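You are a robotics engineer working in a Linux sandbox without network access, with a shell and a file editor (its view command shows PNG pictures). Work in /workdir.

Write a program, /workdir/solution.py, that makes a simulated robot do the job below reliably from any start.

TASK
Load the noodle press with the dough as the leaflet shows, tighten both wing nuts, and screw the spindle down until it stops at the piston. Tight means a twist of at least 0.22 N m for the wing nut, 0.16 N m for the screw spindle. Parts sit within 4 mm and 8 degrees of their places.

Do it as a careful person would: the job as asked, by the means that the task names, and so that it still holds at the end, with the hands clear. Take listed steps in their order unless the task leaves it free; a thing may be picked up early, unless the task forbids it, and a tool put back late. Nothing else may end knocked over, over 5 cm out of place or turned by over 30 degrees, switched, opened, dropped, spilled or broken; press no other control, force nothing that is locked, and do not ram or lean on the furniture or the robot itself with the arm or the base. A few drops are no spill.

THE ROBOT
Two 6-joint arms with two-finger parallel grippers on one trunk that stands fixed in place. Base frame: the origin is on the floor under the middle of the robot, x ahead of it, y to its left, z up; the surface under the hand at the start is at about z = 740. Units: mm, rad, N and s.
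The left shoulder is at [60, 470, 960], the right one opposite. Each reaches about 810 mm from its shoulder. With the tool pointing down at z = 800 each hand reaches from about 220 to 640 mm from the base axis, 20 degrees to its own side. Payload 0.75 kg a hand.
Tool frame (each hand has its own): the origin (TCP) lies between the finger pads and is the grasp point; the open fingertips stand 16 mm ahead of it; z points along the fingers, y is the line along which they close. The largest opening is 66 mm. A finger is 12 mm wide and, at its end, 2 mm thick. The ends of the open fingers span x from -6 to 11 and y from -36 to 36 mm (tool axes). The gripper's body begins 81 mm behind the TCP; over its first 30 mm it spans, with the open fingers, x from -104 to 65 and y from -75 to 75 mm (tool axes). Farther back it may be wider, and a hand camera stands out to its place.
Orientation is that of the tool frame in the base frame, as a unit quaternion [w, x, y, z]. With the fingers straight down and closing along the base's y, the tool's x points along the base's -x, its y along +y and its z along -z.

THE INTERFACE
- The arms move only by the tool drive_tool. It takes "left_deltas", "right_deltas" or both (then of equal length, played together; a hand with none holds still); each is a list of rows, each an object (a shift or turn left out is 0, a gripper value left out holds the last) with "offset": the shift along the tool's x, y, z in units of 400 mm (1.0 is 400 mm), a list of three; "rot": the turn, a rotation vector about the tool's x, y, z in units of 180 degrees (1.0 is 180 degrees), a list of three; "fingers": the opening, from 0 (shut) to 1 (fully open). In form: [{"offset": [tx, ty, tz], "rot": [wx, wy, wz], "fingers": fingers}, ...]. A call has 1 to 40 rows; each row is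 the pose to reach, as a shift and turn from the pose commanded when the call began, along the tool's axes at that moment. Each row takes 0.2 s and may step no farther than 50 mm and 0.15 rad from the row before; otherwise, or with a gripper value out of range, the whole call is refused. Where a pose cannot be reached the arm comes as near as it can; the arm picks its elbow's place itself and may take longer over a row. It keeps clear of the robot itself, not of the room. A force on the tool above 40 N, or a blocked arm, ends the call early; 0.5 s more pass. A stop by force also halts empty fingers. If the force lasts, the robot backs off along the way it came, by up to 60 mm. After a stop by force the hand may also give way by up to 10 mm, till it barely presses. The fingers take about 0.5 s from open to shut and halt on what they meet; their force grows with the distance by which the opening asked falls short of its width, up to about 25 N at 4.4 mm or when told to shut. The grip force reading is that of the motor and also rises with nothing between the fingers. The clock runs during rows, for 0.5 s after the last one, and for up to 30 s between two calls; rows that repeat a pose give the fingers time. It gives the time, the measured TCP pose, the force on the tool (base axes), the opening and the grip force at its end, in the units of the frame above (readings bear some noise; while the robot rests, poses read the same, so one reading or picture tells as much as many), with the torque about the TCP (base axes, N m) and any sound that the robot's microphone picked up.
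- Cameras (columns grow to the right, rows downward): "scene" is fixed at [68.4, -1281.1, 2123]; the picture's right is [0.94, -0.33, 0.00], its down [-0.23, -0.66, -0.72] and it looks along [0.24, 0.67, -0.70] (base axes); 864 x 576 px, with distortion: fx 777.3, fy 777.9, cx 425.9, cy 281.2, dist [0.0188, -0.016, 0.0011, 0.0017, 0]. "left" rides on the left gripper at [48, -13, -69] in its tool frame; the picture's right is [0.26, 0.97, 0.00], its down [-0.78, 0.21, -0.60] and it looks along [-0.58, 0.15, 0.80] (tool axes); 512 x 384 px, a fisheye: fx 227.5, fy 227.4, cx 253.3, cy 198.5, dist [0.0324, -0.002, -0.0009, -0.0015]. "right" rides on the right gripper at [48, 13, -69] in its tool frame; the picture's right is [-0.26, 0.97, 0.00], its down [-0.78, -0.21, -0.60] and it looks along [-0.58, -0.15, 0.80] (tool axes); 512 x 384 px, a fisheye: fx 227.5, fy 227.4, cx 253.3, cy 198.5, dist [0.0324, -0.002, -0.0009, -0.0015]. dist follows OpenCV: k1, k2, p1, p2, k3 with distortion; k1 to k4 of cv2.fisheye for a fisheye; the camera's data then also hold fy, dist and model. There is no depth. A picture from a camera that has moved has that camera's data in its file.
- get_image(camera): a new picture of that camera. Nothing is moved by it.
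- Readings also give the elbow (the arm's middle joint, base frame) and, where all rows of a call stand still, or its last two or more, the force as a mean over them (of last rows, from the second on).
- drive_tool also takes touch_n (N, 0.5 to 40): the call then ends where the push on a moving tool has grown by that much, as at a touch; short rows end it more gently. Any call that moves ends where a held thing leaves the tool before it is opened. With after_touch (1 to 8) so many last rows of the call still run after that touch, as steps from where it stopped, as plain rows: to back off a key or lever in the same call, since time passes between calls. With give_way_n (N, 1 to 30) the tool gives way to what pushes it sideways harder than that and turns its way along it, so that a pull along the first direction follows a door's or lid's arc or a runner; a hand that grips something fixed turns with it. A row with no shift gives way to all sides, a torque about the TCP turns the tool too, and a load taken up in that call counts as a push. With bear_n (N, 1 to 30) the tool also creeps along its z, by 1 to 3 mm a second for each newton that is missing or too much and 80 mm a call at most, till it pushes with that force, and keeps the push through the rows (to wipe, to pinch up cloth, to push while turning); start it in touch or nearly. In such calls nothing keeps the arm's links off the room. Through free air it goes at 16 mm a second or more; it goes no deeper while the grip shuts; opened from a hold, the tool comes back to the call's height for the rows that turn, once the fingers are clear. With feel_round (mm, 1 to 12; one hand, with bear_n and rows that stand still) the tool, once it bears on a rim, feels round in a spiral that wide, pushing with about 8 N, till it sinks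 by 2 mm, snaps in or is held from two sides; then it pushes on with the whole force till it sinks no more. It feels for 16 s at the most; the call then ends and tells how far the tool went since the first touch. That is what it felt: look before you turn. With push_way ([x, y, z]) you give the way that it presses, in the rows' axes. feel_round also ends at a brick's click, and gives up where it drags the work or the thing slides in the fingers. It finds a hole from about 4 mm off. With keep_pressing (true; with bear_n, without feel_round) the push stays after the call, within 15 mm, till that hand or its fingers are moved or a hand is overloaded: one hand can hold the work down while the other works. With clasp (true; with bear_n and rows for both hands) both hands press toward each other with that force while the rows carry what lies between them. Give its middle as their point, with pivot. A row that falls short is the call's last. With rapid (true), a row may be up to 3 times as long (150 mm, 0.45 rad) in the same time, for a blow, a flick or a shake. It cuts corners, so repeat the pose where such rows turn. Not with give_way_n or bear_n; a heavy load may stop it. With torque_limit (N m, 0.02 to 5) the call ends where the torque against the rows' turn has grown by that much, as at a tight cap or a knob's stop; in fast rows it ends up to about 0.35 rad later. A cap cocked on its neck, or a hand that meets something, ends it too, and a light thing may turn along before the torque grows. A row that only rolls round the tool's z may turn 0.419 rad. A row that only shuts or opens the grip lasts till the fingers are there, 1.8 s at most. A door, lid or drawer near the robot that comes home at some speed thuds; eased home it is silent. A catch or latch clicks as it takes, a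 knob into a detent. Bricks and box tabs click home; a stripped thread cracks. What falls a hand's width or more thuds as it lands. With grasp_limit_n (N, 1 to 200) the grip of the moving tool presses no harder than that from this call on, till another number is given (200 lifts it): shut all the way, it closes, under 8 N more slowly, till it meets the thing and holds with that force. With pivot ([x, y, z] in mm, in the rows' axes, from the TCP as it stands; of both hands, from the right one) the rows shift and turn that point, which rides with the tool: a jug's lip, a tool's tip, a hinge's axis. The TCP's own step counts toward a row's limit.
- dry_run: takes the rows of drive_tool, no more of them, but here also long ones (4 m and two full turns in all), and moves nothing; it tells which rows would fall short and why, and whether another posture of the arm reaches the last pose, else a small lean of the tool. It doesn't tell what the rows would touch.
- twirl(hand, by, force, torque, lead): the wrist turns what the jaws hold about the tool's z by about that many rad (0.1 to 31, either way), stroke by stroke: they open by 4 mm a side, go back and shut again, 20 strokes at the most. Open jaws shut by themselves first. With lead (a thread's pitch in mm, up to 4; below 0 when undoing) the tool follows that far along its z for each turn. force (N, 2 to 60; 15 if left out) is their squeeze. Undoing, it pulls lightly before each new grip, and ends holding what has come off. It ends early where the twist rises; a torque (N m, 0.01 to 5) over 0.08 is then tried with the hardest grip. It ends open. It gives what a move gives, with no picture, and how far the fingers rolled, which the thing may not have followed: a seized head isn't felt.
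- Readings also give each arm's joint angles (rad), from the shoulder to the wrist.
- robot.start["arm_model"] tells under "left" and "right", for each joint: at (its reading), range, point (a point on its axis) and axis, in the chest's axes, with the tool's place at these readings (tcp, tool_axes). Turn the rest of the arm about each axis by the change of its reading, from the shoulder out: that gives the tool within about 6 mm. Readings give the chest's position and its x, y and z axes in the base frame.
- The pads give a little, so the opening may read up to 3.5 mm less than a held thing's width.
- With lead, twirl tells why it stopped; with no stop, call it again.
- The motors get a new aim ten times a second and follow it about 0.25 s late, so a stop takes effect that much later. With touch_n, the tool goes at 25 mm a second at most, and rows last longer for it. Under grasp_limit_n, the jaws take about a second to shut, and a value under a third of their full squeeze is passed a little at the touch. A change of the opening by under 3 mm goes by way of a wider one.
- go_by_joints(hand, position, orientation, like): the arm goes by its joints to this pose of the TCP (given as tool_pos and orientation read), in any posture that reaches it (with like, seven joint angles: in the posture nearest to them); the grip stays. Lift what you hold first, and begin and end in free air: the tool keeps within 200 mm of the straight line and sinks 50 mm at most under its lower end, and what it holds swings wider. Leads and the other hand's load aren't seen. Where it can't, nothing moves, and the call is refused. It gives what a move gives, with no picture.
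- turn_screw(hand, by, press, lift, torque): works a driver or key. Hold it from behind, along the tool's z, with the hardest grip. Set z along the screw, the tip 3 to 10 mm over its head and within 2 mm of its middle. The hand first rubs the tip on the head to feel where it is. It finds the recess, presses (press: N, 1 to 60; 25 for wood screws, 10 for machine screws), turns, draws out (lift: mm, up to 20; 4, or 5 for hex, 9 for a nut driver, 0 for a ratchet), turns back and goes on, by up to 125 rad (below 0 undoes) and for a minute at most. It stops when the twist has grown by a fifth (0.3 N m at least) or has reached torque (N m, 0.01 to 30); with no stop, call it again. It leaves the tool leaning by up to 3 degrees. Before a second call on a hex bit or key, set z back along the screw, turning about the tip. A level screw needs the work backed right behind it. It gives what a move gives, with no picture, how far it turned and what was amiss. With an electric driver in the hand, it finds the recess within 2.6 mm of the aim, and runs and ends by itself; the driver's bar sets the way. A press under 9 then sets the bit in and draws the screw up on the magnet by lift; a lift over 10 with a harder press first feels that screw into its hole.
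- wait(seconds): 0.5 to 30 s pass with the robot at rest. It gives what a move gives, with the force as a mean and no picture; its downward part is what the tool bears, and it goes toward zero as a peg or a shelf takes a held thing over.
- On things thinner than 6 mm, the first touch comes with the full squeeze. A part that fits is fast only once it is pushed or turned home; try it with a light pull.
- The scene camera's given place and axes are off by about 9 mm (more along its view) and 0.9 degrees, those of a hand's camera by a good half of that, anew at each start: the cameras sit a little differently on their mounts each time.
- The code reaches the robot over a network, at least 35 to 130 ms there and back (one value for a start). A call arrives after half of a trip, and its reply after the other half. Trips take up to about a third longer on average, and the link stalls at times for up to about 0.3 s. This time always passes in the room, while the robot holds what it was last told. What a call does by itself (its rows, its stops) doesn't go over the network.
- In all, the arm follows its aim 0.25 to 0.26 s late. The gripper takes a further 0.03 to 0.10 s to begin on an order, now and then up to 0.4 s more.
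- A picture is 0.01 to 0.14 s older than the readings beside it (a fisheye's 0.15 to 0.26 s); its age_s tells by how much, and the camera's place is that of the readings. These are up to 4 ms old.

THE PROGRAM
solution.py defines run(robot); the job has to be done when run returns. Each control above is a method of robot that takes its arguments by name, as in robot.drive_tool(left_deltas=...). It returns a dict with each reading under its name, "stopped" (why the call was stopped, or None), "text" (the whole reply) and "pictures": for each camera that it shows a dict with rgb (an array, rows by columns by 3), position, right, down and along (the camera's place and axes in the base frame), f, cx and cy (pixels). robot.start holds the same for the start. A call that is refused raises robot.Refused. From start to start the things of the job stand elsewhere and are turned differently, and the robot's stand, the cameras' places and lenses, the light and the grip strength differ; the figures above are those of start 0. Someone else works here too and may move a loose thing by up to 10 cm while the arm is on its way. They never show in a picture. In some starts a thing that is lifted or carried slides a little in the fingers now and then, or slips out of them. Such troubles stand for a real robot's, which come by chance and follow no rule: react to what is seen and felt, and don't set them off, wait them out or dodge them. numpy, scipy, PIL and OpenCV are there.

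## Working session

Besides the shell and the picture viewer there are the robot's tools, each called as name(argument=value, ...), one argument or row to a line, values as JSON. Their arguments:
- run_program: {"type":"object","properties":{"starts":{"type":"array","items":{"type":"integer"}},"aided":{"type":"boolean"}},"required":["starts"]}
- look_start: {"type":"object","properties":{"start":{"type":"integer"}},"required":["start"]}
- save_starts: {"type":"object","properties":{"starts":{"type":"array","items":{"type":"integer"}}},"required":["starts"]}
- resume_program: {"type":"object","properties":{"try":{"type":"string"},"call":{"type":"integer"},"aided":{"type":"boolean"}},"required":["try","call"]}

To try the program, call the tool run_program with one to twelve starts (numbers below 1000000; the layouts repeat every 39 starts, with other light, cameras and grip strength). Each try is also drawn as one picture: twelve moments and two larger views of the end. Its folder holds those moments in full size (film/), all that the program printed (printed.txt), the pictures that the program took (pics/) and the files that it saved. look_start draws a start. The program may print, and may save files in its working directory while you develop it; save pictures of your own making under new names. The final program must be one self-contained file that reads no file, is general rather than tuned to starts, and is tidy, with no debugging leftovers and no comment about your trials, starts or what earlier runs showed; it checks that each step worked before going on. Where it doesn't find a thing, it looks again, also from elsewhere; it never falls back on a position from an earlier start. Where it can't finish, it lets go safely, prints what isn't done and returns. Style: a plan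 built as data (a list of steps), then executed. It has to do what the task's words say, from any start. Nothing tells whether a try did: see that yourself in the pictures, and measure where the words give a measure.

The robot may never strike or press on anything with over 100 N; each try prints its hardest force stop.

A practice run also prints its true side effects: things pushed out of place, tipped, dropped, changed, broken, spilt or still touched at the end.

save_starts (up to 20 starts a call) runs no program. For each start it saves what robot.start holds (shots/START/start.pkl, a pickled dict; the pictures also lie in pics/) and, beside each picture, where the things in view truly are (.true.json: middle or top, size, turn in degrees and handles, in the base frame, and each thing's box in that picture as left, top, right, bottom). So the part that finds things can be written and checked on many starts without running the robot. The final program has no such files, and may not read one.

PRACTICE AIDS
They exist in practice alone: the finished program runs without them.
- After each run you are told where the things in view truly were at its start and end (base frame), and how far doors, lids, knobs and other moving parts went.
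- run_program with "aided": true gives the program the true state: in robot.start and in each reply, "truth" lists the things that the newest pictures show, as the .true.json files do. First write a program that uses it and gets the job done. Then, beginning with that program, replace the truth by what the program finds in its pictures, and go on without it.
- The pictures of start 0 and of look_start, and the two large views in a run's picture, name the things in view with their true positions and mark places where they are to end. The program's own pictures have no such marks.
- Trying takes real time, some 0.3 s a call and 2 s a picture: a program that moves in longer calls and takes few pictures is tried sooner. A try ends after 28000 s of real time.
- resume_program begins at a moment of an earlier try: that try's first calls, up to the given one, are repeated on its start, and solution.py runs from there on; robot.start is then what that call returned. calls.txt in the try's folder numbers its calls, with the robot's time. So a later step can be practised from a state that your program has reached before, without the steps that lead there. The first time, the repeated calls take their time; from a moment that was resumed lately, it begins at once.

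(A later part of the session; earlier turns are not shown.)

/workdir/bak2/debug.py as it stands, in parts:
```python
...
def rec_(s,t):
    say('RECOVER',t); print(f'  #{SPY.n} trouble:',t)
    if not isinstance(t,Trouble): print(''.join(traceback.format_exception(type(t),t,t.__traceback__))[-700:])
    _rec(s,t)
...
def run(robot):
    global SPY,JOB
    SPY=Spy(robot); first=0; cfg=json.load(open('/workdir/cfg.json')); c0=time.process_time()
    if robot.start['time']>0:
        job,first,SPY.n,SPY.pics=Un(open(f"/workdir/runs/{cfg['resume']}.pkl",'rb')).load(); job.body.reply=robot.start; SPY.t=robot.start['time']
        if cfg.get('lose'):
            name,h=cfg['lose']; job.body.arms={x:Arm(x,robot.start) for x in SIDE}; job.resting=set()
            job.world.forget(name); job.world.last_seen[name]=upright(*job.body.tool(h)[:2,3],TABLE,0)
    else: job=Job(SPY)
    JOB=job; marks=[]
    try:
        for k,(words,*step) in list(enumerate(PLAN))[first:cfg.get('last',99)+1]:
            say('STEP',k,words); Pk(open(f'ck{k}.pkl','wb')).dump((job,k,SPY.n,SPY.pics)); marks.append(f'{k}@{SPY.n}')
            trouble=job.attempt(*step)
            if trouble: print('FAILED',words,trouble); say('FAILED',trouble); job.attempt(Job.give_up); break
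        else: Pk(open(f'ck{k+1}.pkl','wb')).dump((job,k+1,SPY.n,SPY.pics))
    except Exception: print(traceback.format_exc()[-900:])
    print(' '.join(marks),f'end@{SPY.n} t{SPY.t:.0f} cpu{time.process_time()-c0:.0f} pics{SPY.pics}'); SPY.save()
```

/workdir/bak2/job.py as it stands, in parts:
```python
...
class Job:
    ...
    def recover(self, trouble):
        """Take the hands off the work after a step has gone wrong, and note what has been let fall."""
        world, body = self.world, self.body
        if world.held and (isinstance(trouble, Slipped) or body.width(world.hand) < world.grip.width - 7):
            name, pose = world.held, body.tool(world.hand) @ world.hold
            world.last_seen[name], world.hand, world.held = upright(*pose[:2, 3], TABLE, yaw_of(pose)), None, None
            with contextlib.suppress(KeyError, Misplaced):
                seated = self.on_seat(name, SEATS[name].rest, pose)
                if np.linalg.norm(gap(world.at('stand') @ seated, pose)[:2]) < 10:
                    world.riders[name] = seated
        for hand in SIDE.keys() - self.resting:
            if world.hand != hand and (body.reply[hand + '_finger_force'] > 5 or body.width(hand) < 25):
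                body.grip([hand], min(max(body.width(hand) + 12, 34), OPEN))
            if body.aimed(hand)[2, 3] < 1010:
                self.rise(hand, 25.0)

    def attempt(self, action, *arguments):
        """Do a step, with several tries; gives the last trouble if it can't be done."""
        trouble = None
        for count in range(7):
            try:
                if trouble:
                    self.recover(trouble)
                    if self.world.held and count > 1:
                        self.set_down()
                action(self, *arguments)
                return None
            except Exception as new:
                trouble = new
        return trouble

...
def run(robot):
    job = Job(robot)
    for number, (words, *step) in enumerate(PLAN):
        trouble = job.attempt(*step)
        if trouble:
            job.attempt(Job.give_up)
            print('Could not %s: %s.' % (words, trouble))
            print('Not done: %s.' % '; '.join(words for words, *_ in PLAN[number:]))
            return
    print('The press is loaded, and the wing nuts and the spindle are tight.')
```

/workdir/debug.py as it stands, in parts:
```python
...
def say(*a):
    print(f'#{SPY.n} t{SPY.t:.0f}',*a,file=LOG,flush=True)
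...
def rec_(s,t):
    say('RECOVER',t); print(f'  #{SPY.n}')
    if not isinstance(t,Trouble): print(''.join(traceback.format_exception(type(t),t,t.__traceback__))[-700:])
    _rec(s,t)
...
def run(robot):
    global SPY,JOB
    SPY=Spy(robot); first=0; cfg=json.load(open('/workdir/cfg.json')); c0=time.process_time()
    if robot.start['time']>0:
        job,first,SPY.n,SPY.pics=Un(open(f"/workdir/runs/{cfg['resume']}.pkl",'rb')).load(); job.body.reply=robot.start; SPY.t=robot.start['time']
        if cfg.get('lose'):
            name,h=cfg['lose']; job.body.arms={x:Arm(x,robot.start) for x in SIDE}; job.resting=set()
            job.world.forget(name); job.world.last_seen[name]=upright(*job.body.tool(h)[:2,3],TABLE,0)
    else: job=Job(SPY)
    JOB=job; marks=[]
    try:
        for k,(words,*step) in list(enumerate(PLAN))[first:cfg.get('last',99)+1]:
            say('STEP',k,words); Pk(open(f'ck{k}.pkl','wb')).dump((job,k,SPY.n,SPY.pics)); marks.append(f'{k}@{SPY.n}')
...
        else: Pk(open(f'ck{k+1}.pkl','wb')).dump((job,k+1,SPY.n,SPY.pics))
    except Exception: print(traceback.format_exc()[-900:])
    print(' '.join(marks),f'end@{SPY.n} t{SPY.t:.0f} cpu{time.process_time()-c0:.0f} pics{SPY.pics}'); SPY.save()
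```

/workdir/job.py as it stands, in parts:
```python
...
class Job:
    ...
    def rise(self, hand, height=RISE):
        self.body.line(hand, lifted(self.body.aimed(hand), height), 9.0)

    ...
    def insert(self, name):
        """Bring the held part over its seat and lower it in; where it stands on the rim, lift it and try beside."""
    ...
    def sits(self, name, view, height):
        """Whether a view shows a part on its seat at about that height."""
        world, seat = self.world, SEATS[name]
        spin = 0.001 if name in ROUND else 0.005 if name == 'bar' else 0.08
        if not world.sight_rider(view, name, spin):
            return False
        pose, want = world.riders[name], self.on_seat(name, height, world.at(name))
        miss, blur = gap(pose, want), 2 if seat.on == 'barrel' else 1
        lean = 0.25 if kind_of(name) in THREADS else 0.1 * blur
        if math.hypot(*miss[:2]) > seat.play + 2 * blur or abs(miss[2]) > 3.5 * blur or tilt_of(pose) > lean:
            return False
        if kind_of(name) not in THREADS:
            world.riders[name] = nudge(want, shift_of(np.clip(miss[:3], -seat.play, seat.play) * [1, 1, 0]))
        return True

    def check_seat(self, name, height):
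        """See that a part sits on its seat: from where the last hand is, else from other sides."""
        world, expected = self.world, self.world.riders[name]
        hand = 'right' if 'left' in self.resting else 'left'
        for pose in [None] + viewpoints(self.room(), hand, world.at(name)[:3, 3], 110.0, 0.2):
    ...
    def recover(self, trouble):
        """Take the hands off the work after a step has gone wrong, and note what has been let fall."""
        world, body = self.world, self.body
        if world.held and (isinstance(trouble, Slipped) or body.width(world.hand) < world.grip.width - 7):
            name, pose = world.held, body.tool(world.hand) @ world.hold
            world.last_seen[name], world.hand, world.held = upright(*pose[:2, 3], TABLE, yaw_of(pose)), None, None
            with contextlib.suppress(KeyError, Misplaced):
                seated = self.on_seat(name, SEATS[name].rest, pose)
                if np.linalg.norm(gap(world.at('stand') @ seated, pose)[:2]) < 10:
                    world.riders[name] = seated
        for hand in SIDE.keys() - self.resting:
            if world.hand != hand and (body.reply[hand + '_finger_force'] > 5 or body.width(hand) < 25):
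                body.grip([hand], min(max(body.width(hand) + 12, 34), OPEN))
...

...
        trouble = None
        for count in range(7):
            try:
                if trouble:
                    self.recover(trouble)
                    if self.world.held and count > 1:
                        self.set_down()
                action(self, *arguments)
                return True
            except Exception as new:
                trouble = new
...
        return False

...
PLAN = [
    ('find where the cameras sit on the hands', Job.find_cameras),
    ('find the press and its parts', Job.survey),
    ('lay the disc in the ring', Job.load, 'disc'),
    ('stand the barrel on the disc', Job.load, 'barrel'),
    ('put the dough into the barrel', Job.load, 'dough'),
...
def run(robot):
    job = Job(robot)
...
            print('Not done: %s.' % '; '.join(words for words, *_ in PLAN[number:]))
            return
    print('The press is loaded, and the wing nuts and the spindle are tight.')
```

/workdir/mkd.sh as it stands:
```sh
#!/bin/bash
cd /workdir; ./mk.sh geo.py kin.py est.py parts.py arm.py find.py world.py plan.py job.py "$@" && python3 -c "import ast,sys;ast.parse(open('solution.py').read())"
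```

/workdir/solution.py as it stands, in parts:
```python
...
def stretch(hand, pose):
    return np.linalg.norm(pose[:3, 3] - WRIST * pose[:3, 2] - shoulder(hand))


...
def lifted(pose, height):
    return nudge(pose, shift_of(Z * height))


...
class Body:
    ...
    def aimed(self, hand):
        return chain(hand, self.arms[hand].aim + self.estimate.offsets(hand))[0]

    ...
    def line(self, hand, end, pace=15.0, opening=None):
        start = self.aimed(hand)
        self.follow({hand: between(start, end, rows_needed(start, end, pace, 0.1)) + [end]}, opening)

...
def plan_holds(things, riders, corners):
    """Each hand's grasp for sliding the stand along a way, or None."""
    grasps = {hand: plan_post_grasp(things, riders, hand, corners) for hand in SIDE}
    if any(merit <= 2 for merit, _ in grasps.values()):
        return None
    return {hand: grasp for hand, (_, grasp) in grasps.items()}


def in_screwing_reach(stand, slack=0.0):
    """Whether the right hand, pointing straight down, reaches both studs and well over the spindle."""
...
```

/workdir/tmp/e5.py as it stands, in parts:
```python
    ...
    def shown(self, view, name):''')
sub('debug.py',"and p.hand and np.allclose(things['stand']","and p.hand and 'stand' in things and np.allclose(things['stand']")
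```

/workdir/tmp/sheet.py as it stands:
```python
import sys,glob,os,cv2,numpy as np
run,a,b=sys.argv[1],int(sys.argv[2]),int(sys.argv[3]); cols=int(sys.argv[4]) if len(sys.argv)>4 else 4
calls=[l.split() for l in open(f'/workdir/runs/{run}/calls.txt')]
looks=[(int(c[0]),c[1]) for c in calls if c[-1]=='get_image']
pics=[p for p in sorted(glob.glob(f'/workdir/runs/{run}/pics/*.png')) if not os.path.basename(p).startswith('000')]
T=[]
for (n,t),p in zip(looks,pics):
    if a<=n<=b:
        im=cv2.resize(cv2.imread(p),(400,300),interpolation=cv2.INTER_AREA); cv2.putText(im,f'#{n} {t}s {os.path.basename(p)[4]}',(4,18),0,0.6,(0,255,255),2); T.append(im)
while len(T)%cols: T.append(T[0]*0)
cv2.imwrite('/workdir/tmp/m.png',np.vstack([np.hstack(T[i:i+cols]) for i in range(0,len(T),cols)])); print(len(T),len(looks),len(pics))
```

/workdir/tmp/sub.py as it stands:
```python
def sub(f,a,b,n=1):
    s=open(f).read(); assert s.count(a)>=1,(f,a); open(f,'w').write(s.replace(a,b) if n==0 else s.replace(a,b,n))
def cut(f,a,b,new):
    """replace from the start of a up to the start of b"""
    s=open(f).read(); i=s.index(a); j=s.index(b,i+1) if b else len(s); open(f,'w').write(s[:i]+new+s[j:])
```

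```bash
cd /workdir && cat > tmp/e.py <<'EOF'
import sys; sys.path.insert(0,'tmp')
from sub import sub
sub('job.py','''            if body.aimed(hand)[2, 3] < 1010:
                self.rise(hand, 25.0)
''','''            higher = lifted(body.aimed(hand), 25.0)
            if higher[2, 3] < 1035 and stretch(hand, higher) < 601:
                body.line(hand, higher, 9.0)
''')
sub('job.py','''    def attempt(self, action, *arguments):
        """Do a step, with several tries; gives the last trouble if it can't be done."""
        trouble = None
''','''    def attempt(self, words, action, *arguments):
        """Do a step, with several tries; gives whether it is done."""
        trouble = None
''')
sub('job.py','''                return None
            except Exception as new:
                trouble = new
        return trouble
''','''                return True
            except Exception as new:
                trouble = new
                print('While trying to %s: %s.' % (words, trouble))
        return False
''')
sub('job.py','''    for number, (words, *step) in enumerate(PLAN):
        trouble = job.attempt(*step)
        if trouble:
            job.attempt(Job.give_up)
            print('Could not %s: %s.' % (words, trouble))
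''','''    for number, step in enumerate(PLAN):
        if not job.attempt(*step):
            job.attempt('let go and draw back', Job.give_up)
''')
sub('debug.py','''            trouble=job.attempt(*step)
            if trouble: print('FAILED',words,trouble); say('FAILED',trouble); job.attempt(Job.give_up); break
''','''            if not job.attempt(words,*step): print('FAILED',words); say('FAILED'); job.attempt('give up',Job.give_up); break
''')
sub('debug.py',"""print(f'  #{SPY.n} trouble:',t)""","""print(f'  #{SPY.n}')""")
EOF
python3 tmp/e.py && ./mkd.sh && tail -75 solution.py && for s in 200 202; do python3 tmp/sheet.py 046_start$s 34 56 4; cp tmp/m.png tmp/m$s.png; done; python3 -c "
import cv2,numpy as np
cv2.imwrite('tmp/m.png',np.vstack([cv2.imread(f'tmp/m{s}.png') for s in (200,202)]))"
```

```text
        raise Trouble('the %s does not become tight' % name)

    # ------------------------------------------------------------ ending and mending

    def clear(self):
        for hand in SIDE:
            self.rest(hand)

    def recover(self, trouble):
        """Take the hands off the work after a step has gone wrong, and note what has been let fall."""
        world, body = self.world, self.body
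        if world.held and (isinstance(trouble, Slipped) or body.width(world.hand) < world.grip.width - 7):
            name, pose = world.held, body.tool(world.hand) @ world.hold
            world.last_seen[name], world.hand, world.held = upright(*pose[:2, 3], TABLE, yaw_of(pose)), None, None
            with contextlib.suppress(KeyError, Misplaced):
                seated = self.on_seat(name, SEATS[name].rest, pose)
                if np.linalg.norm(gap(world.at('stand') @ seated, pose)[:2]) < 10:
                    world.riders[name] = seated
        for hand in SIDE.keys() - self.resting:
            if world.hand != hand and (body.reply[hand + '_finger_force'] > 5 or body.width(hand) < 25):
                body.grip([hand], min(max(body.width(hand) + 12, 34), OPEN))
            higher = lifted(body.aimed(hand), 25.0)
            if higher[2, 3] < 1035 and stretch(hand, higher) < 601:
                body.line(hand, higher, 9.0)

    def attempt(self, words, action, *arguments):
        """Do a step, with several tries; gives whether it is done."""
        trouble = None
        for count in range(7):
            try:
                if trouble:
                    self.recover(trouble)
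                    if self.world.held and count > 1:
                        self.set_down()
                action(self, *arguments)
                return True
            except Exception as new:
                trouble = new
                print('While trying to %s: %s.' % (words, trouble))
        return False

    def give_up(self):
        if self.world.held:
            self.set_down()
        self.clear()


PLAN = [
    ('find where the cameras sit on the hands', Job.find_cameras),
    ('find the press and its parts', Job.survey),
    ('lay the disc in the ring', Job.load, 'disc'),
    ('stand the barrel on the disc', Job.load, 'barrel'),
    ('put the dough into the barrel', Job.load, 'dough'),
    ('set the piston on the dough', Job.load, 'piston'),
    ('slide the press within reach for screwing', Job.draw_near),
    ('lay the bridge bar on the posts', Job.load, 'bar'),
    ('set the first wing nut on its stud', Job.load, 'nut 1'),
    ('tighten the first wing nut', Job.screw, 'nut 1'),
    ('set the second wing nut on its stud', Job.load, 'nut 2'),
    ('tighten the second wing nut', Job.screw, 'nut 2'),
    ('set the spindle into the bar', Job.load, 'spindle'),
    ('screw the spindle down to the piston', Job.screw, 'spindle'),
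    ('slide the press back to its place', Job.push_home),
    ('take the hands clear', Job.clear),
]


def run(robot):
    job = Job(robot)
    for number, step in enumerate(PLAN):
        if not job.attempt(*step):
            job.attempt('let go and draw back', Job.give_up)
            print('Not done: %s.' % '; '.join(words for words, *_ in PLAN[number:]))
            return
    print('The press is loaded, and the wing nuts and the spindle are tight.')
8 106 106
8 102 102
```

View /workdir/tmp/m.png

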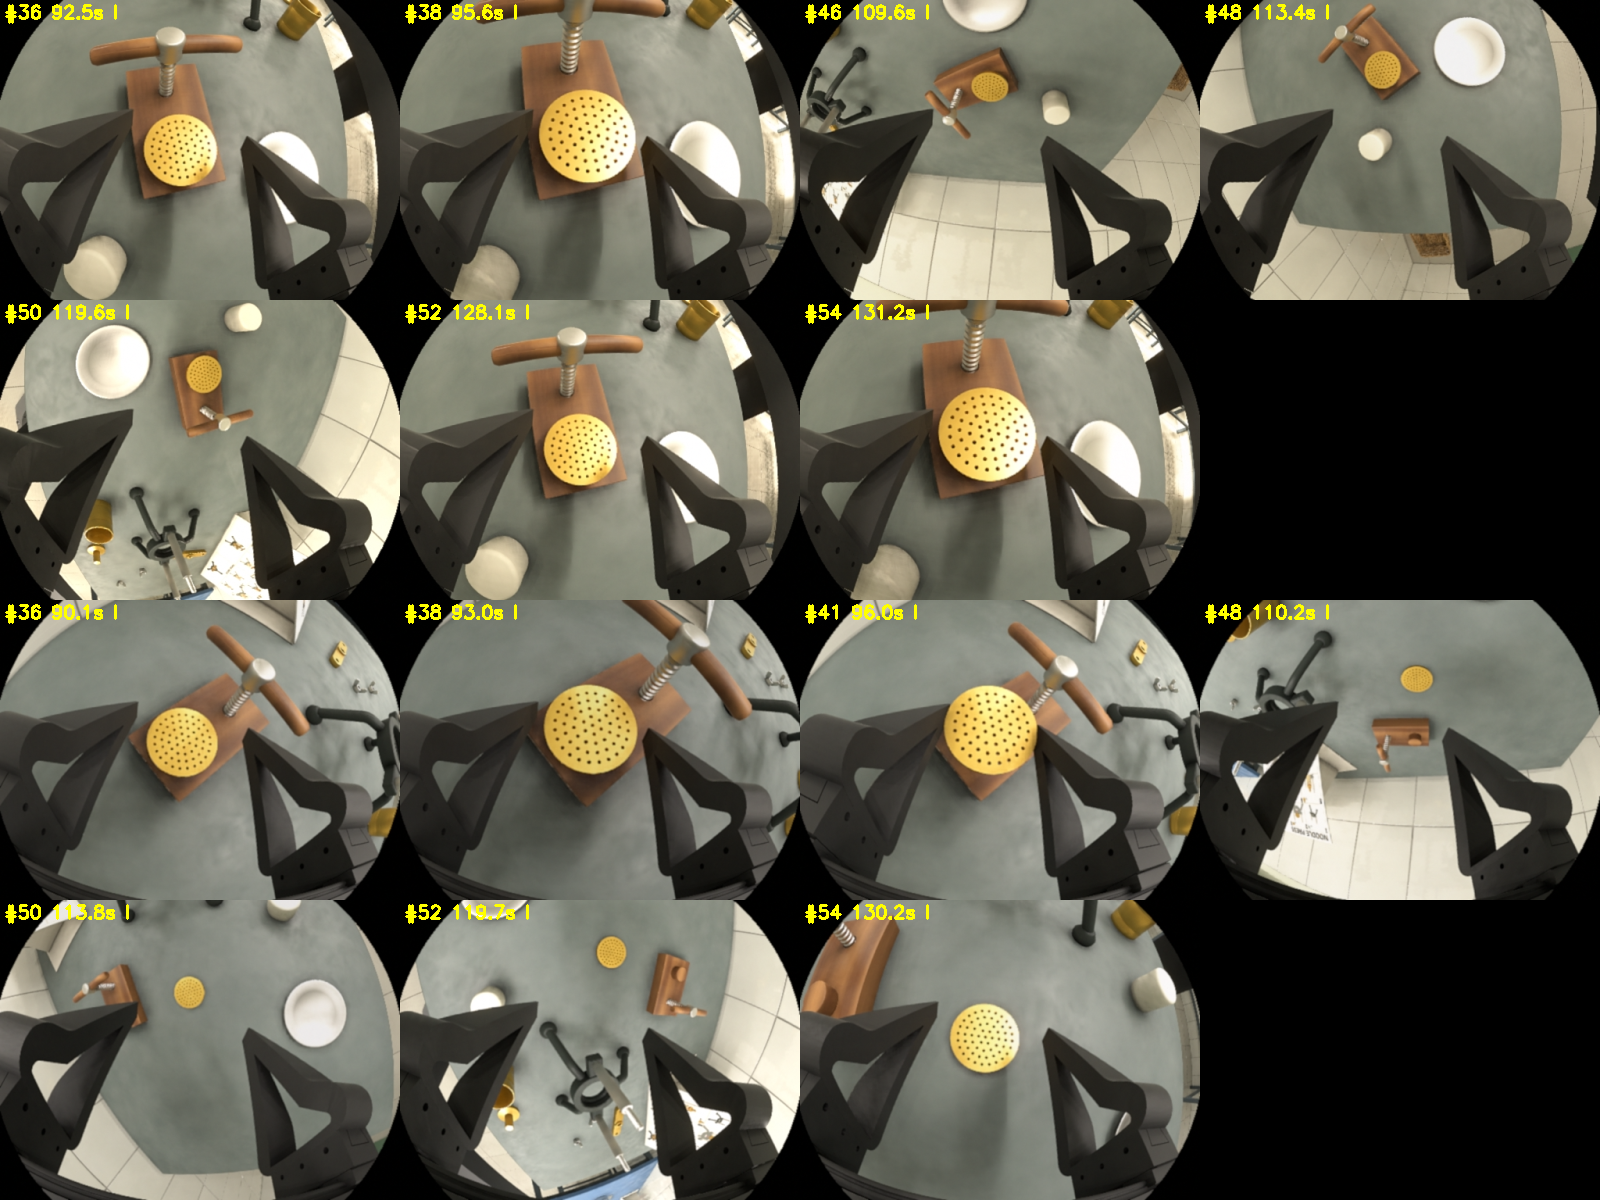

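run_program(
  starts=[212,213,214,215,216,217,218,219,220,221,222,223],
)

```text
start 212: the program ran to its end; ended at 948 s after 493 calls; force stops 0; side effects: none; picture: runs/049_start212/film.png
truly, at the start (base frame, mm): noodle disc middle [450.0, 264.0, 782.0], turned 89.0 degrees; press barrel middle [580.0, 138.0, 775.0], turned 95.0 degrees; rice dough roll middle [379.0, 437.0, 762.0], turned 9.0 degrees; piston middle [283.0, 28.0, 762.0], turned -160.0 degrees; bridge bar middle [523.0, -366.0, 750.0], turned 68.0 degrees; wing nut middle [343.0, -148.0, 752.0], turned -87.0 degrees; wing nut middle [358.0, -208.0, 752.0], turned 18.0 degrees; screw spindle middle [448.0, 204.0, 786.0], turned -1.0 degrees; press stand middle [444.0, 20.0, 844.0], turned -90.0 degrees; parts block middle [449.0, 234.0, 760.0], turned -91.0 degrees; steel saucer middle [320.0, 340.0, 745.0], turned 90.0 degrees; leaflet middle [719.0, -264.0, 873.0], turned -92.0 degrees
truly, at the end (base frame, mm): press barrel middle [422.0, 21.0, 862.0], turned 75.0 degrees; piston middle [423.0, 21.0, 894.0], turned 175.0 degrees; bridge bar middle [421.0, 21.0, 931.0], turned 91.0 degrees; wing nut middle [420.0, 79.0, 947.0], turned 95.0 degrees; wing nut middle [422.0, -37.0, 947.0], turned 43.0 degrees; screw spindle middle [421.0, 21.0, 963.0], turned 81.0 degrees; steel saucer middle [320.0, 340.0, 745.0], turned 90.0 degrees; parts block middle [447.0, 235.0, 760.0], turned -93.0 degrees; press stand middle [446.0, 21.0, 844.0], turned -89.0 degrees
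The press is loaded, and the wing nuts and the spindle are tight.

start 213: the program ran to its end; ended at 974 s after 526 calls; force stops 0; side effects: none; picture: runs/049_start213/film.png
truly, at the start (base frame, mm): noodle disc middle [634.0, 195.0, 782.0], turned 83.0 degrees; press barrel middle [355.0, -1.0, 775.0], turned -155.0 degrees; rice dough roll middle [538.0, 329.0, 762.0], turned -180.0 degrees; piston middle [508.0, -248.0, 762.0], turned -11.0 degrees; bridge bar middle [635.0, -307.0, 750.0], turned 128.0 degrees; wing nut middle [406.0, -159.0, 752.0], turned 102.0 degrees; wing nut middle [444.0, -304.0, 752.0], turned 47.0 degrees; screw spindle middle [627.0, 135.0, 786.0], turned -7.0 degrees; press stand middle [544.0, -30.0, 844.0], turned -90.0 degrees
truly, at the end (base frame, mm): press barrel middle [522.0, -33.0, 862.0], turned -157.0 degrees; piston middle [522.0, -34.0, 894.0], turned 1.0 degrees; bridge bar middle [521.0, -33.0, 931.0], turned -86.0 degrees; wing nut middle [524.0, -91.0, 947.0], turned -141.0 degrees; wing nut middle [518.0, 25.0, 947.0], turned 59.0 degrees; screw spindle middle [521.0, -33.0, 963.0], turned -36.0 degrees; steel saucer middle [420.0, 290.0, 745.0], turned 90.0 degrees
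The press is loaded, and the wing nuts and the spindle are tight.

start 214: the program ran to its end; ended at 1017 s after 525 calls; force stops 0; side effects: none; picture: runs/049_start214/film.png
truly, at the start (base frame, mm): noodle disc middle [546.0, 228.0, 782.0], turned 125.0 degrees; press barrel middle [376.0, -15.0, 775.0], turned 12.0 degrees; rice dough roll middle [359.0, 104.0, 762.0], turned 162.0 degrees; piston middle [357.0, -143.0, 762.0], turned -87.0 degrees; bridge bar middle [583.0, -331.0, 750.0], turned 144.0 degrees; wing nut middle [486.0, -239.0, 752.0], turned -160.0 degrees; wing nut middle [396.0, -343.0, 752.0], turned 63.0 degrees; screw spindle middle [581.0, 179.0, 786.0], turned 35.0 degrees; press stand middle [544.0, -30.0, 844.0], turned -90.0 degrees; steel saucer middle [420.0, 290.0, 745.0], turned 90.0 degrees; parts block middle [563.0, 204.0, 760.0], turned -55.0 degrees
truly, at the end (base frame, mm): press barrel middle [519.0, -30.0, 862.0], turned 10.0 degrees; piston middle [519.0, -30.0, 894.0], turned -29.0 degrees; bridge bar middle [519.0, -30.0, 931.0], turned -86.0 degrees; wing nut middle [516.0, 27.0, 947.0], turned 12.0 degrees; wing nut middle [523.0, -89.0, 947.0], turned 39.0 degrees; screw spindle middle [519.0, -30.0, 963.0], turned -88.0 degrees; steel saucer middle [420.0, 290.0, 745.0], turned 90.0 degrees; parts block middle [562.0, 205.0, 760.0], turned -55.0 degrees
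While trying to stand the barrel on the disc: stopped in row 1 (right hand): the held thing left the tool; the commanded pose is now the measured one.
The press is loaded, and the wing nuts and the spindle are tight.

start 215: the program ran to its end; ended at 987 s after 511 calls; force stops 0; side effects: none; picture: runs/049_start215/film.png
truly, at the start (base frame, mm): noodle disc middle [474.0, 293.0, 782.0], turned 74.0 degrees; press barrel middle [287.0, 199.0, 775.0], turned 27.0 degrees; rice dough roll middle [433.0, 444.0, 762.0], turned 47.0 degrees; piston middle [306.0, -60.0, 762.0], turned 5.0 degrees; bridge bar middle [468.0, -213.0, 750.0], turned 109.0 degrees; wing nut middle [363.0, -224.0, 752.0], turned 159.0 degrees; wing nut middle [376.0, -321.0, 752.0], turned -135.0 degrees; screw spindle middle [458.0, 235.0, 786.0], turned -16.0 degrees; press stand middle [444.0, 20.0, 844.0], turned -90.0 degrees; parts block middle [466.0, 264.0, 760.0], turned -106.0 degrees; steel saucer middle [320.0, 340.0, 745.0], turned 90.0 degrees; leaflet middle [684.0, -311.0, 873.0], turned -81.0 degrees
truly, at the end (base frame, mm): press barrel middle [422.0, 21.0, 862.0], turned 29.0 degrees; piston middle [422.0, 22.0, 894.0], turned 30.0 degrees; bridge bar middle [421.0, 21.0, 931.0], turned 91.0 degrees; wing nut middle [420.0, 79.0, 947.0], turned 70.0 degrees; wing nut middle [423.0, -37.0, 947.0], turned -139.0 degrees; screw spindle middle [421.0, 21.0, 963.0], turned 141.0 degrees; steel saucer middle [320.0, 340.0, 745.0], turned 90.0 degrees; parts block middle [467.0, 263.0, 760.0], turned -105.0 degrees; leaflet middle [684.0, -311.0, 873.0], turned -81.0 degrees; press stand middle [446.0, 21.0, 844.0], turned -89.0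 degrees
While trying to lay the bridge bar on the posts: stopped in row 5 (right hand): the held thing left the tool; the commanded pose is now the measured one.
While trying to set the first wing nut on its stud: stopped in row 2 (right hand): the held thing left the tool; the commanded pose is now the measured one.
The press is loaded, and the wing nuts and the spindle are tight.

start 216: the program ran to its end; ended at 981 s after 523 calls; force stops 0; side effects: none; picture: runs/049_start216/film.png
truly, at the start (base frame, mm): noodle disc middle [548.0, 270.0, 782.0], turned 92.0 degrees; press barrel middle [289.0, 69.0, 775.0], turned 38.0 degrees; rice dough roll middle [350.0, 422.0, 762.0], turned -100.0 degrees; piston middle [305.0, -191.0, 762.0], turned -10.0 degrees; bridge bar middle [478.0, -220.0, 750.0], turned 121.0 degrees; wing nut middle [308.0, -272.0, 752.0], turned 23.0 degrees; wing nut middle [418.0, -345.0, 752.0], turned 45.0 degrees; screw spindle middle [549.0, 210.0, 786.0], turned 2.0 degrees; press stand middle [444.0, -30.0, 844.0], turned -90.0 degrees; steel saucer middle [320.0, 290.0, 745.0], turned 90.0 degrees; parts block middle [548.0, 240.0, 760.0], turned -88.0 degrees; leaflet middle [688.0, -202.0, 873.0], turned -80.0 degrees
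truly, at the end (base frame, mm): press barrel middle [421.0, -34.0, 862.0], turned 25.0 degrees; piston middle [421.0, -34.0, 894.0], turned -1.0 degrees; bridge bar middle [419.0, -33.0, 931.0], turned 93.0 degrees; wing nut middle [417.0, 25.0, 947.0], turned 149.0 degrees; wing nut middle [423.0, -91.0, 947.0], turned 39.0 degrees; screw spindle middle [419.0, -33.0, 963.0], turned -69.0 degrees; steel saucer middle [320.0, 290.0, 745.0], turned 90.0 degrees; parts block middle [548.0, 241.0, 760.0], turned -89.0 degrees; press stand middle [444.0, -32.0, 844.0], turned -87.0 degrees
The press is loaded, and the wing nuts and the spindle are tight.

start 217: the program ran to its end; ended at 976 s after 494 calls; force stops 0; side effects: none; picture: runs/049_start217/film.png
truly, at the start (base frame, mm): noodle disc middle [567.0, 311.0, 782.0], turned 83.0 degrees; press barrel middle [350.0, 116.0, 775.0], turned 73.0 degrees; rice dough roll middle [347.0, -51.0, 762.0], turned -177.0 degrees; piston middle [303.0, -203.0, 762.0], turned 95.0 degrees; bridge bar middle [528.0, -347.0, 750.0], turned -171.0 degrees; wing nut middle [480.0, -191.0, 752.0], turned 139.0 degrees; wing nut middle [343.0, -294.0, 752.0], turned 72.0 degrees; screw spindle middle [560.0, 251.0, 786.0], turned -7.0 degrees; press stand middle [494.0, 20.0, 844.0], turned -90.0 degrees; steel saucer middle [370.0, 340.0, 745.0], turned 90.0 degrees
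truly, at the end (base frame, mm): press barrel middle [470.0, 19.0, 862.0], turned 80.0 degrees; piston middle [470.0, 19.0, 894.0], turned 51.0 degrees; bridge bar middle [469.0, 21.0, 931.0], turned -88.0 degrees; wing nut middle [468.0, 78.0, 947.0], turned 35.0 degrees; wing nut middle [471.0, -38.0, 947.0], turned 44.0 degrees; screw spindle middle [469.0, 21.0, 963.0], turned -76.0 degrees; steel saucer middle [370.0, 340.0, 745.0], turned 90.0 degrees; parts block middle [563.0, 282.0, 760.0], turned -98.0 degrees
The press is loaded, and the wing nuts and the spindle are tight.

start 218: the program ran to its end; ended at 978 s after 512 calls; force stops 0; side effects: none; picture: runs/049_start218/film.png
truly, at the start (base frame, mm): noodle disc middle [513.0, 396.0, 782.0], turned 85.0 degrees; press barrel middle [448.0, 241.0, 775.0], turned -52.0 degrees; rice dough roll middle [312.0, 205.0, 762.0], turned -45.0 degrees; piston middle [308.0, -32.0, 762.0], turned -14.0 degrees; bridge bar middle [564.0, -207.0, 750.0], turned -75.0 degrees; wing nut middle [533.0, -89.0, 752.0], turned 164.0 degrees; wing nut middle [274.0, -192.0, 752.0], turned 67.0 degrees; screw spindle middle [508.0, 336.0, 786.0], turned -5.0 degrees; press stand middle [494.0, 70.0, 844.0], turned -90.0 degrees; steel saucer middle [370.0, 390.0, 745.0], turned 90.0 degrees; parts block middle [511.0, 366.0, 760.0], turned -95.0 degrees
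truly, at the end (base frame, mm): press barrel middle [468.0, 70.0, 862.0], turned -67.0 degrees; piston middle [468.0, 70.0, 894.0], turned -95.0 degrees; bridge bar middle [468.0, 71.0, 931.0], turned -90.0 degrees; wing nut middle [468.0, 128.0, 947.0], turned -112.0 degrees; wing nut middle [467.0, 12.0, 947.0], turned -142.0 degrees; screw spindle middle [468.0, 71.0, 963.0], turned 141.0 degrees; steel saucer middle [370.0, 390.0, 745.0], turned 90.0 degrees; parts block middle [511.0, 366.0, 760.0], turned -95.0 degrees; press stand middle [492.0, 69.0, 844.0], turned -90.0 degrees
The press is loaded, and the wing nuts and the spindle are tight.

start 219: the program ran to its end; ended at 1166 s after 557 calls; force stops 0; side effects: none; picture: runs/049_start219/film.png
truly, at the start (base frame, mm): noodle disc middle [539.0, 322.0, 782.0], turned 115.0 degrees; press barrel middle [318.0, 76.0, 775.0], turned 102.0 degrees; rice dough roll middle [504.0, 460.0, 762.0], turned -137.0 degrees; piston middle [298.0, -62.0, 762.0], turned 62.0 degrees; bridge bar middle [353.0, -267.0, 750.0], turned 124.0 degrees; wing nut middle [443.0, -254.0, 752.0], turned 70.0 degrees; wing nut middle [532.0, -323.0, 752.0], turned 129.0 degrees; screw spindle middle [564.0, 267.0, 786.0], turned 25.0 degrees; press stand middle [494.0, 70.0, 844.0], turned -90.0 degrees; steel saucer middle [370.0, 390.0, 745.0], turned 90.0 degrees
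truly, at the end (base frame, mm): press barrel middle [466.0, 70.0, 862.0], turned 123.0 degrees; piston middle [466.0, 69.0, 894.0], turned -163.0 degrees; bridge bar middle [465.0, 69.0, 931.0], turned 92.0 degrees; wing nut middle [468.0, 11.0, 947.0], turned 43.0 degrees; wing nut middle [464.0, 127.0, 947.0], turned 57.0 degrees; screw spindle middle [465.0, 69.0, 963.0], turned -73.0 degrees; steel saucer middle [370.0, 390.0, 745.0], turned 90.0 degrees; parts block middle [550.0, 295.0, 760.0], turned -66.0 degrees; press stand middle [490.0, 70.0, 844.0], turned -88.0 degrees
While trying to lay the disc in the ring: stopped in row 27 (left hand): the held thing left the tool; the commanded pose is now the measured one.
While trying to lay the disc in the ring: the disc is not where it was.
While trying to set the first wing nut on its stud: the nut 1 is not where it was.
The press is loaded, and the wing nuts and the spindle are tight.

start 220: the program ran to its end; ended at 926 s after 496 calls; force stops 0; side effects: none; picture: runs/049_start220/film.png
truly, at the start (base frame, mm): noodle disc middle [543.0, 225.0, 782.0], turned 86.0 degrees; press barrel middle [691.0, 114.0, 775.0], turned -109.0 degrees; rice dough roll middle [654.0, 334.0, 762.0], turned 71.0 degrees; piston middle [482.0, -188.0, 762.0], turned 0.0 degrees; bridge bar middle [566.0, -222.0, 750.0], turned 94.0 degrees; wing nut middle [445.0, -290.0, 752.0], turned 38.0 degrees; wing nut middle [333.0, -355.0, 752.0], turned -95.0 degrees; screw spindle middle [539.0, 165.0, 786.0], turned -4.0 degrees; steel saucer middle [420.0, 290.0, 745.0], turned 90.0 degrees; parts block middle [541.0, 195.0, 760.0], turned -94.0 degrees; press stand middle [544.0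, -30.0, 844.0], turned -90.0 degrees
truly, at the end (base frame, mm): press barrel middle [519.0, -34.0, 862.0], turned -90.0 degrees; piston middle [519.0, -35.0, 894.0], turned -2.0 degrees; bridge bar middle [518.0, -35.0, 931.0], turned 94.0 degrees; wing nut middle [515.0, 23.0, 947.0], turned -109.0 degrees; wing nut middle [522.0, -93.0, 947.0], turned -140.0 degrees; screw spindle middle [518.0, -35.0, 963.0], turned -37.0 degrees; steel saucer middle [420.0, 290.0, 745.0], turned 90.0 degrees; parts block middle [541.0, 194.0, 760.0], turned -94.0 degrees
The press is loaded, and the wing nuts and the spindle are tight.

start 221: the program ran to its end; ended at 1033 s after 549 calls; force stops 0; side effects: none; picture: runs/049_start221/film.png
truly, at the start (base frame, mm): noodle disc middle [526.0, 434.0, 782.0], turned 68.0 degrees; press barrel middle [338.0, 124.0, 775.0], turned -49.0 degrees; rice dough roll middle [651.0, 265.0, 762.0], turned 178.0 degrees; piston middle [287.0, -162.0, 762.0], turned -142.0 degrees; bridge bar middle [567.0, -193.0, 750.0], turned 99.0 degrees; wing nut middle [461.0, -72.0, 752.0], turned 71.0 degrees; wing nut middle [500.0, -311.0, 752.0], turned -108.0 degrees; screw spindle middle [504.0, 378.0, 786.0], turned -22.0 degrees; press stand middle [494.0, 120.0, 844.0], turned -90.0 degrees; steel saucer middle [370.0, 440.0, 745.0], turned 90.0 degrees; parts block middle [515.0, 406.0, 760.0], turned -112.0 degrees
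truly, at the end (base frame, mm): press barrel middle [469.0, 122.0, 862.0], turned -62.0 degrees; piston middle [469.0, 122.0, 894.0], turned -139.0 degrees; bridge bar middle [468.0, 121.0, 931.0], turned 91.0 degrees; wing nut middle [470.0, 63.0, 947.0], turned 36.0 degrees; wing nut middle [468.0, 179.0, 947.0], turned -114.0 degrees; screw spindle middle [468.0, 121.0, 963.0], turned 143.0 degrees; steel saucer middle [370.0, 440.0, 745.0], turned 90.0 degrees; parts block middle [514.0, 406.0, 760.0], turned -113.0 degrees; press stand middle [493.0, 122.0, 844.0], turned -89.0 degrees
The press is loaded, and the wing nuts and the spindle are tight.

start 222: the program ran to its end; ended at 1093 s after 585 calls; force stops 0; side effects: none; picture: runs/049_start222/film.png
truly, at the start (base frame, mm): noodle disc middle [605.0, 245.0, 782.0], turned 60.0 degrees; press barrel middle [426.0, 99.0, 775.0], turned -38.0 degrees; rice dough roll middle [381.0, -83.0, 762.0], turned -74.0 degrees; piston middle [385.0, -173.0, 762.0], turned 121.0 degrees; bridge bar middle [552.0, -508.0, 750.0], turned 152.0 degrees; wing nut middle [371.0, -293.0, 752.0], turned 33.0 degrees; wing nut middle [452.0, -322.0, 752.0], turned 42.0 degrees; screw spindle middle [575.0, 193.0, 786.0], turned -30.0 degrees; press stand middle [544.0, -80.0, 844.0], turned -90.0 degrees; steel saucer middle [420.0, 240.0, 745.0], turned 90.0 degrees
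truly, at the end (base frame, mm): press barrel middle [517.0, -82.0, 862.0], turned 46.0 degrees; piston middle [517.0, -83.0, 894.0], turned 146.0 degrees; bridge bar middle [516.0, -83.0, 931.0], turned -86.0 degrees; wing nut middle [513.0, -25.0, 947.0], turned -166.0 degrees; wing nut middle [521.0, -140.0, 947.0], turned 41.0 degrees; screw spindle middle [516.0, -83.0, 963.0], turned -36.0 degrees; steel saucer middle [420.0, 240.0, 745.0], turned 90.0 degrees; parts block middle [589.0, 219.0, 760.0], turned -120.0 degrees; press stand middle [541.0, -81.0, 844.0], turned -86.0 degrees
While trying to stand the barrel on the disc: the barrel is not to be made out in the fingers.
While trying to stand the barrel on the disc: stopped in row 2 (right hand): the held thing left the tool; the commanded pose is now the measured one.
While trying to set the spindle into the bar: the spindle is not to be made out in the fingers.
While trying to set the spindle into the bar: the spindle is not to be made out in the fingers.
The press is loaded, and the wing nuts and the spindle are tight.

start 223: the program ran to its end; ended at 1030 s after 524 calls; force stops 0; side effects: none; picture: runs/049_start223/film.png
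truly, at the start (base frame, mm): noodle disc middle [498.0, 335.0, 782.0], turned 96.0 degrees; press barrel middle [304.0, 30.0, 775.0], turned 40.0 degrees; rice dough roll middle [627.0, 162.0, 762.0], turned 159.0 degrees; piston middle [284.0, -67.0, 762.0], turned 7.0 degrees; bridge bar middle [525.0, -264.0, 750.0], turned -9.0 degrees; wing nut middle [276.0, -181.0, 752.0], turned -16.0 degrees; wing nut middle [393.0, -423.0, 752.0], turned 172.0 degrees; screw spindle middle [505.0, 275.0, 786.0], turned 6.0 degrees; press stand middle [494.0, 20.0, 844.0], turned -90.0 degrees; steel saucer middle [370.0, 340.0, 745.0], turned 90.0 degrees; parts block middle [501.0, 305.0, 760.0], turned -84.0 degrees
truly, at the end (base frame, mm): press barrel middle [472.0, 19.0, 862.0], turned 63.0 degrees; piston middle [472.0, 20.0, 894.0], turned 109.0 degrees; bridge bar middle [471.0, 19.0, 931.0], turned 92.0 degrees; wing nut middle [474.0, -39.0, 947.0], turned 39.0 degrees; wing nut middle [470.0, 77.0, 947.0], turned 15.0 degrees; screw spindle middle [471.0, 19.0, 963.0], turned -38.0 degrees; steel saucer middle [370.0, 340.0, 745.0], turned 90.0 degrees; parts block middle [501.0, 306.0, 760.0], turned -84.0 degrees
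The press is loaded, and the wing nuts and the spindle are tight.
```

```bash
cd /workdir && cp solution.py final_b.py && grep go_by runs/049_start222/calls.txt | awk '{printf "%s ",$1}'; python3 tmp/sheet.py 049_start222 54 100 5; cp tmp/m.png tmp/m1.png; python3 tmp/sheet.py 049_start222 400 480 5
```

```text
5 7 83 305 407 566 15 118 118
20 118 118
```

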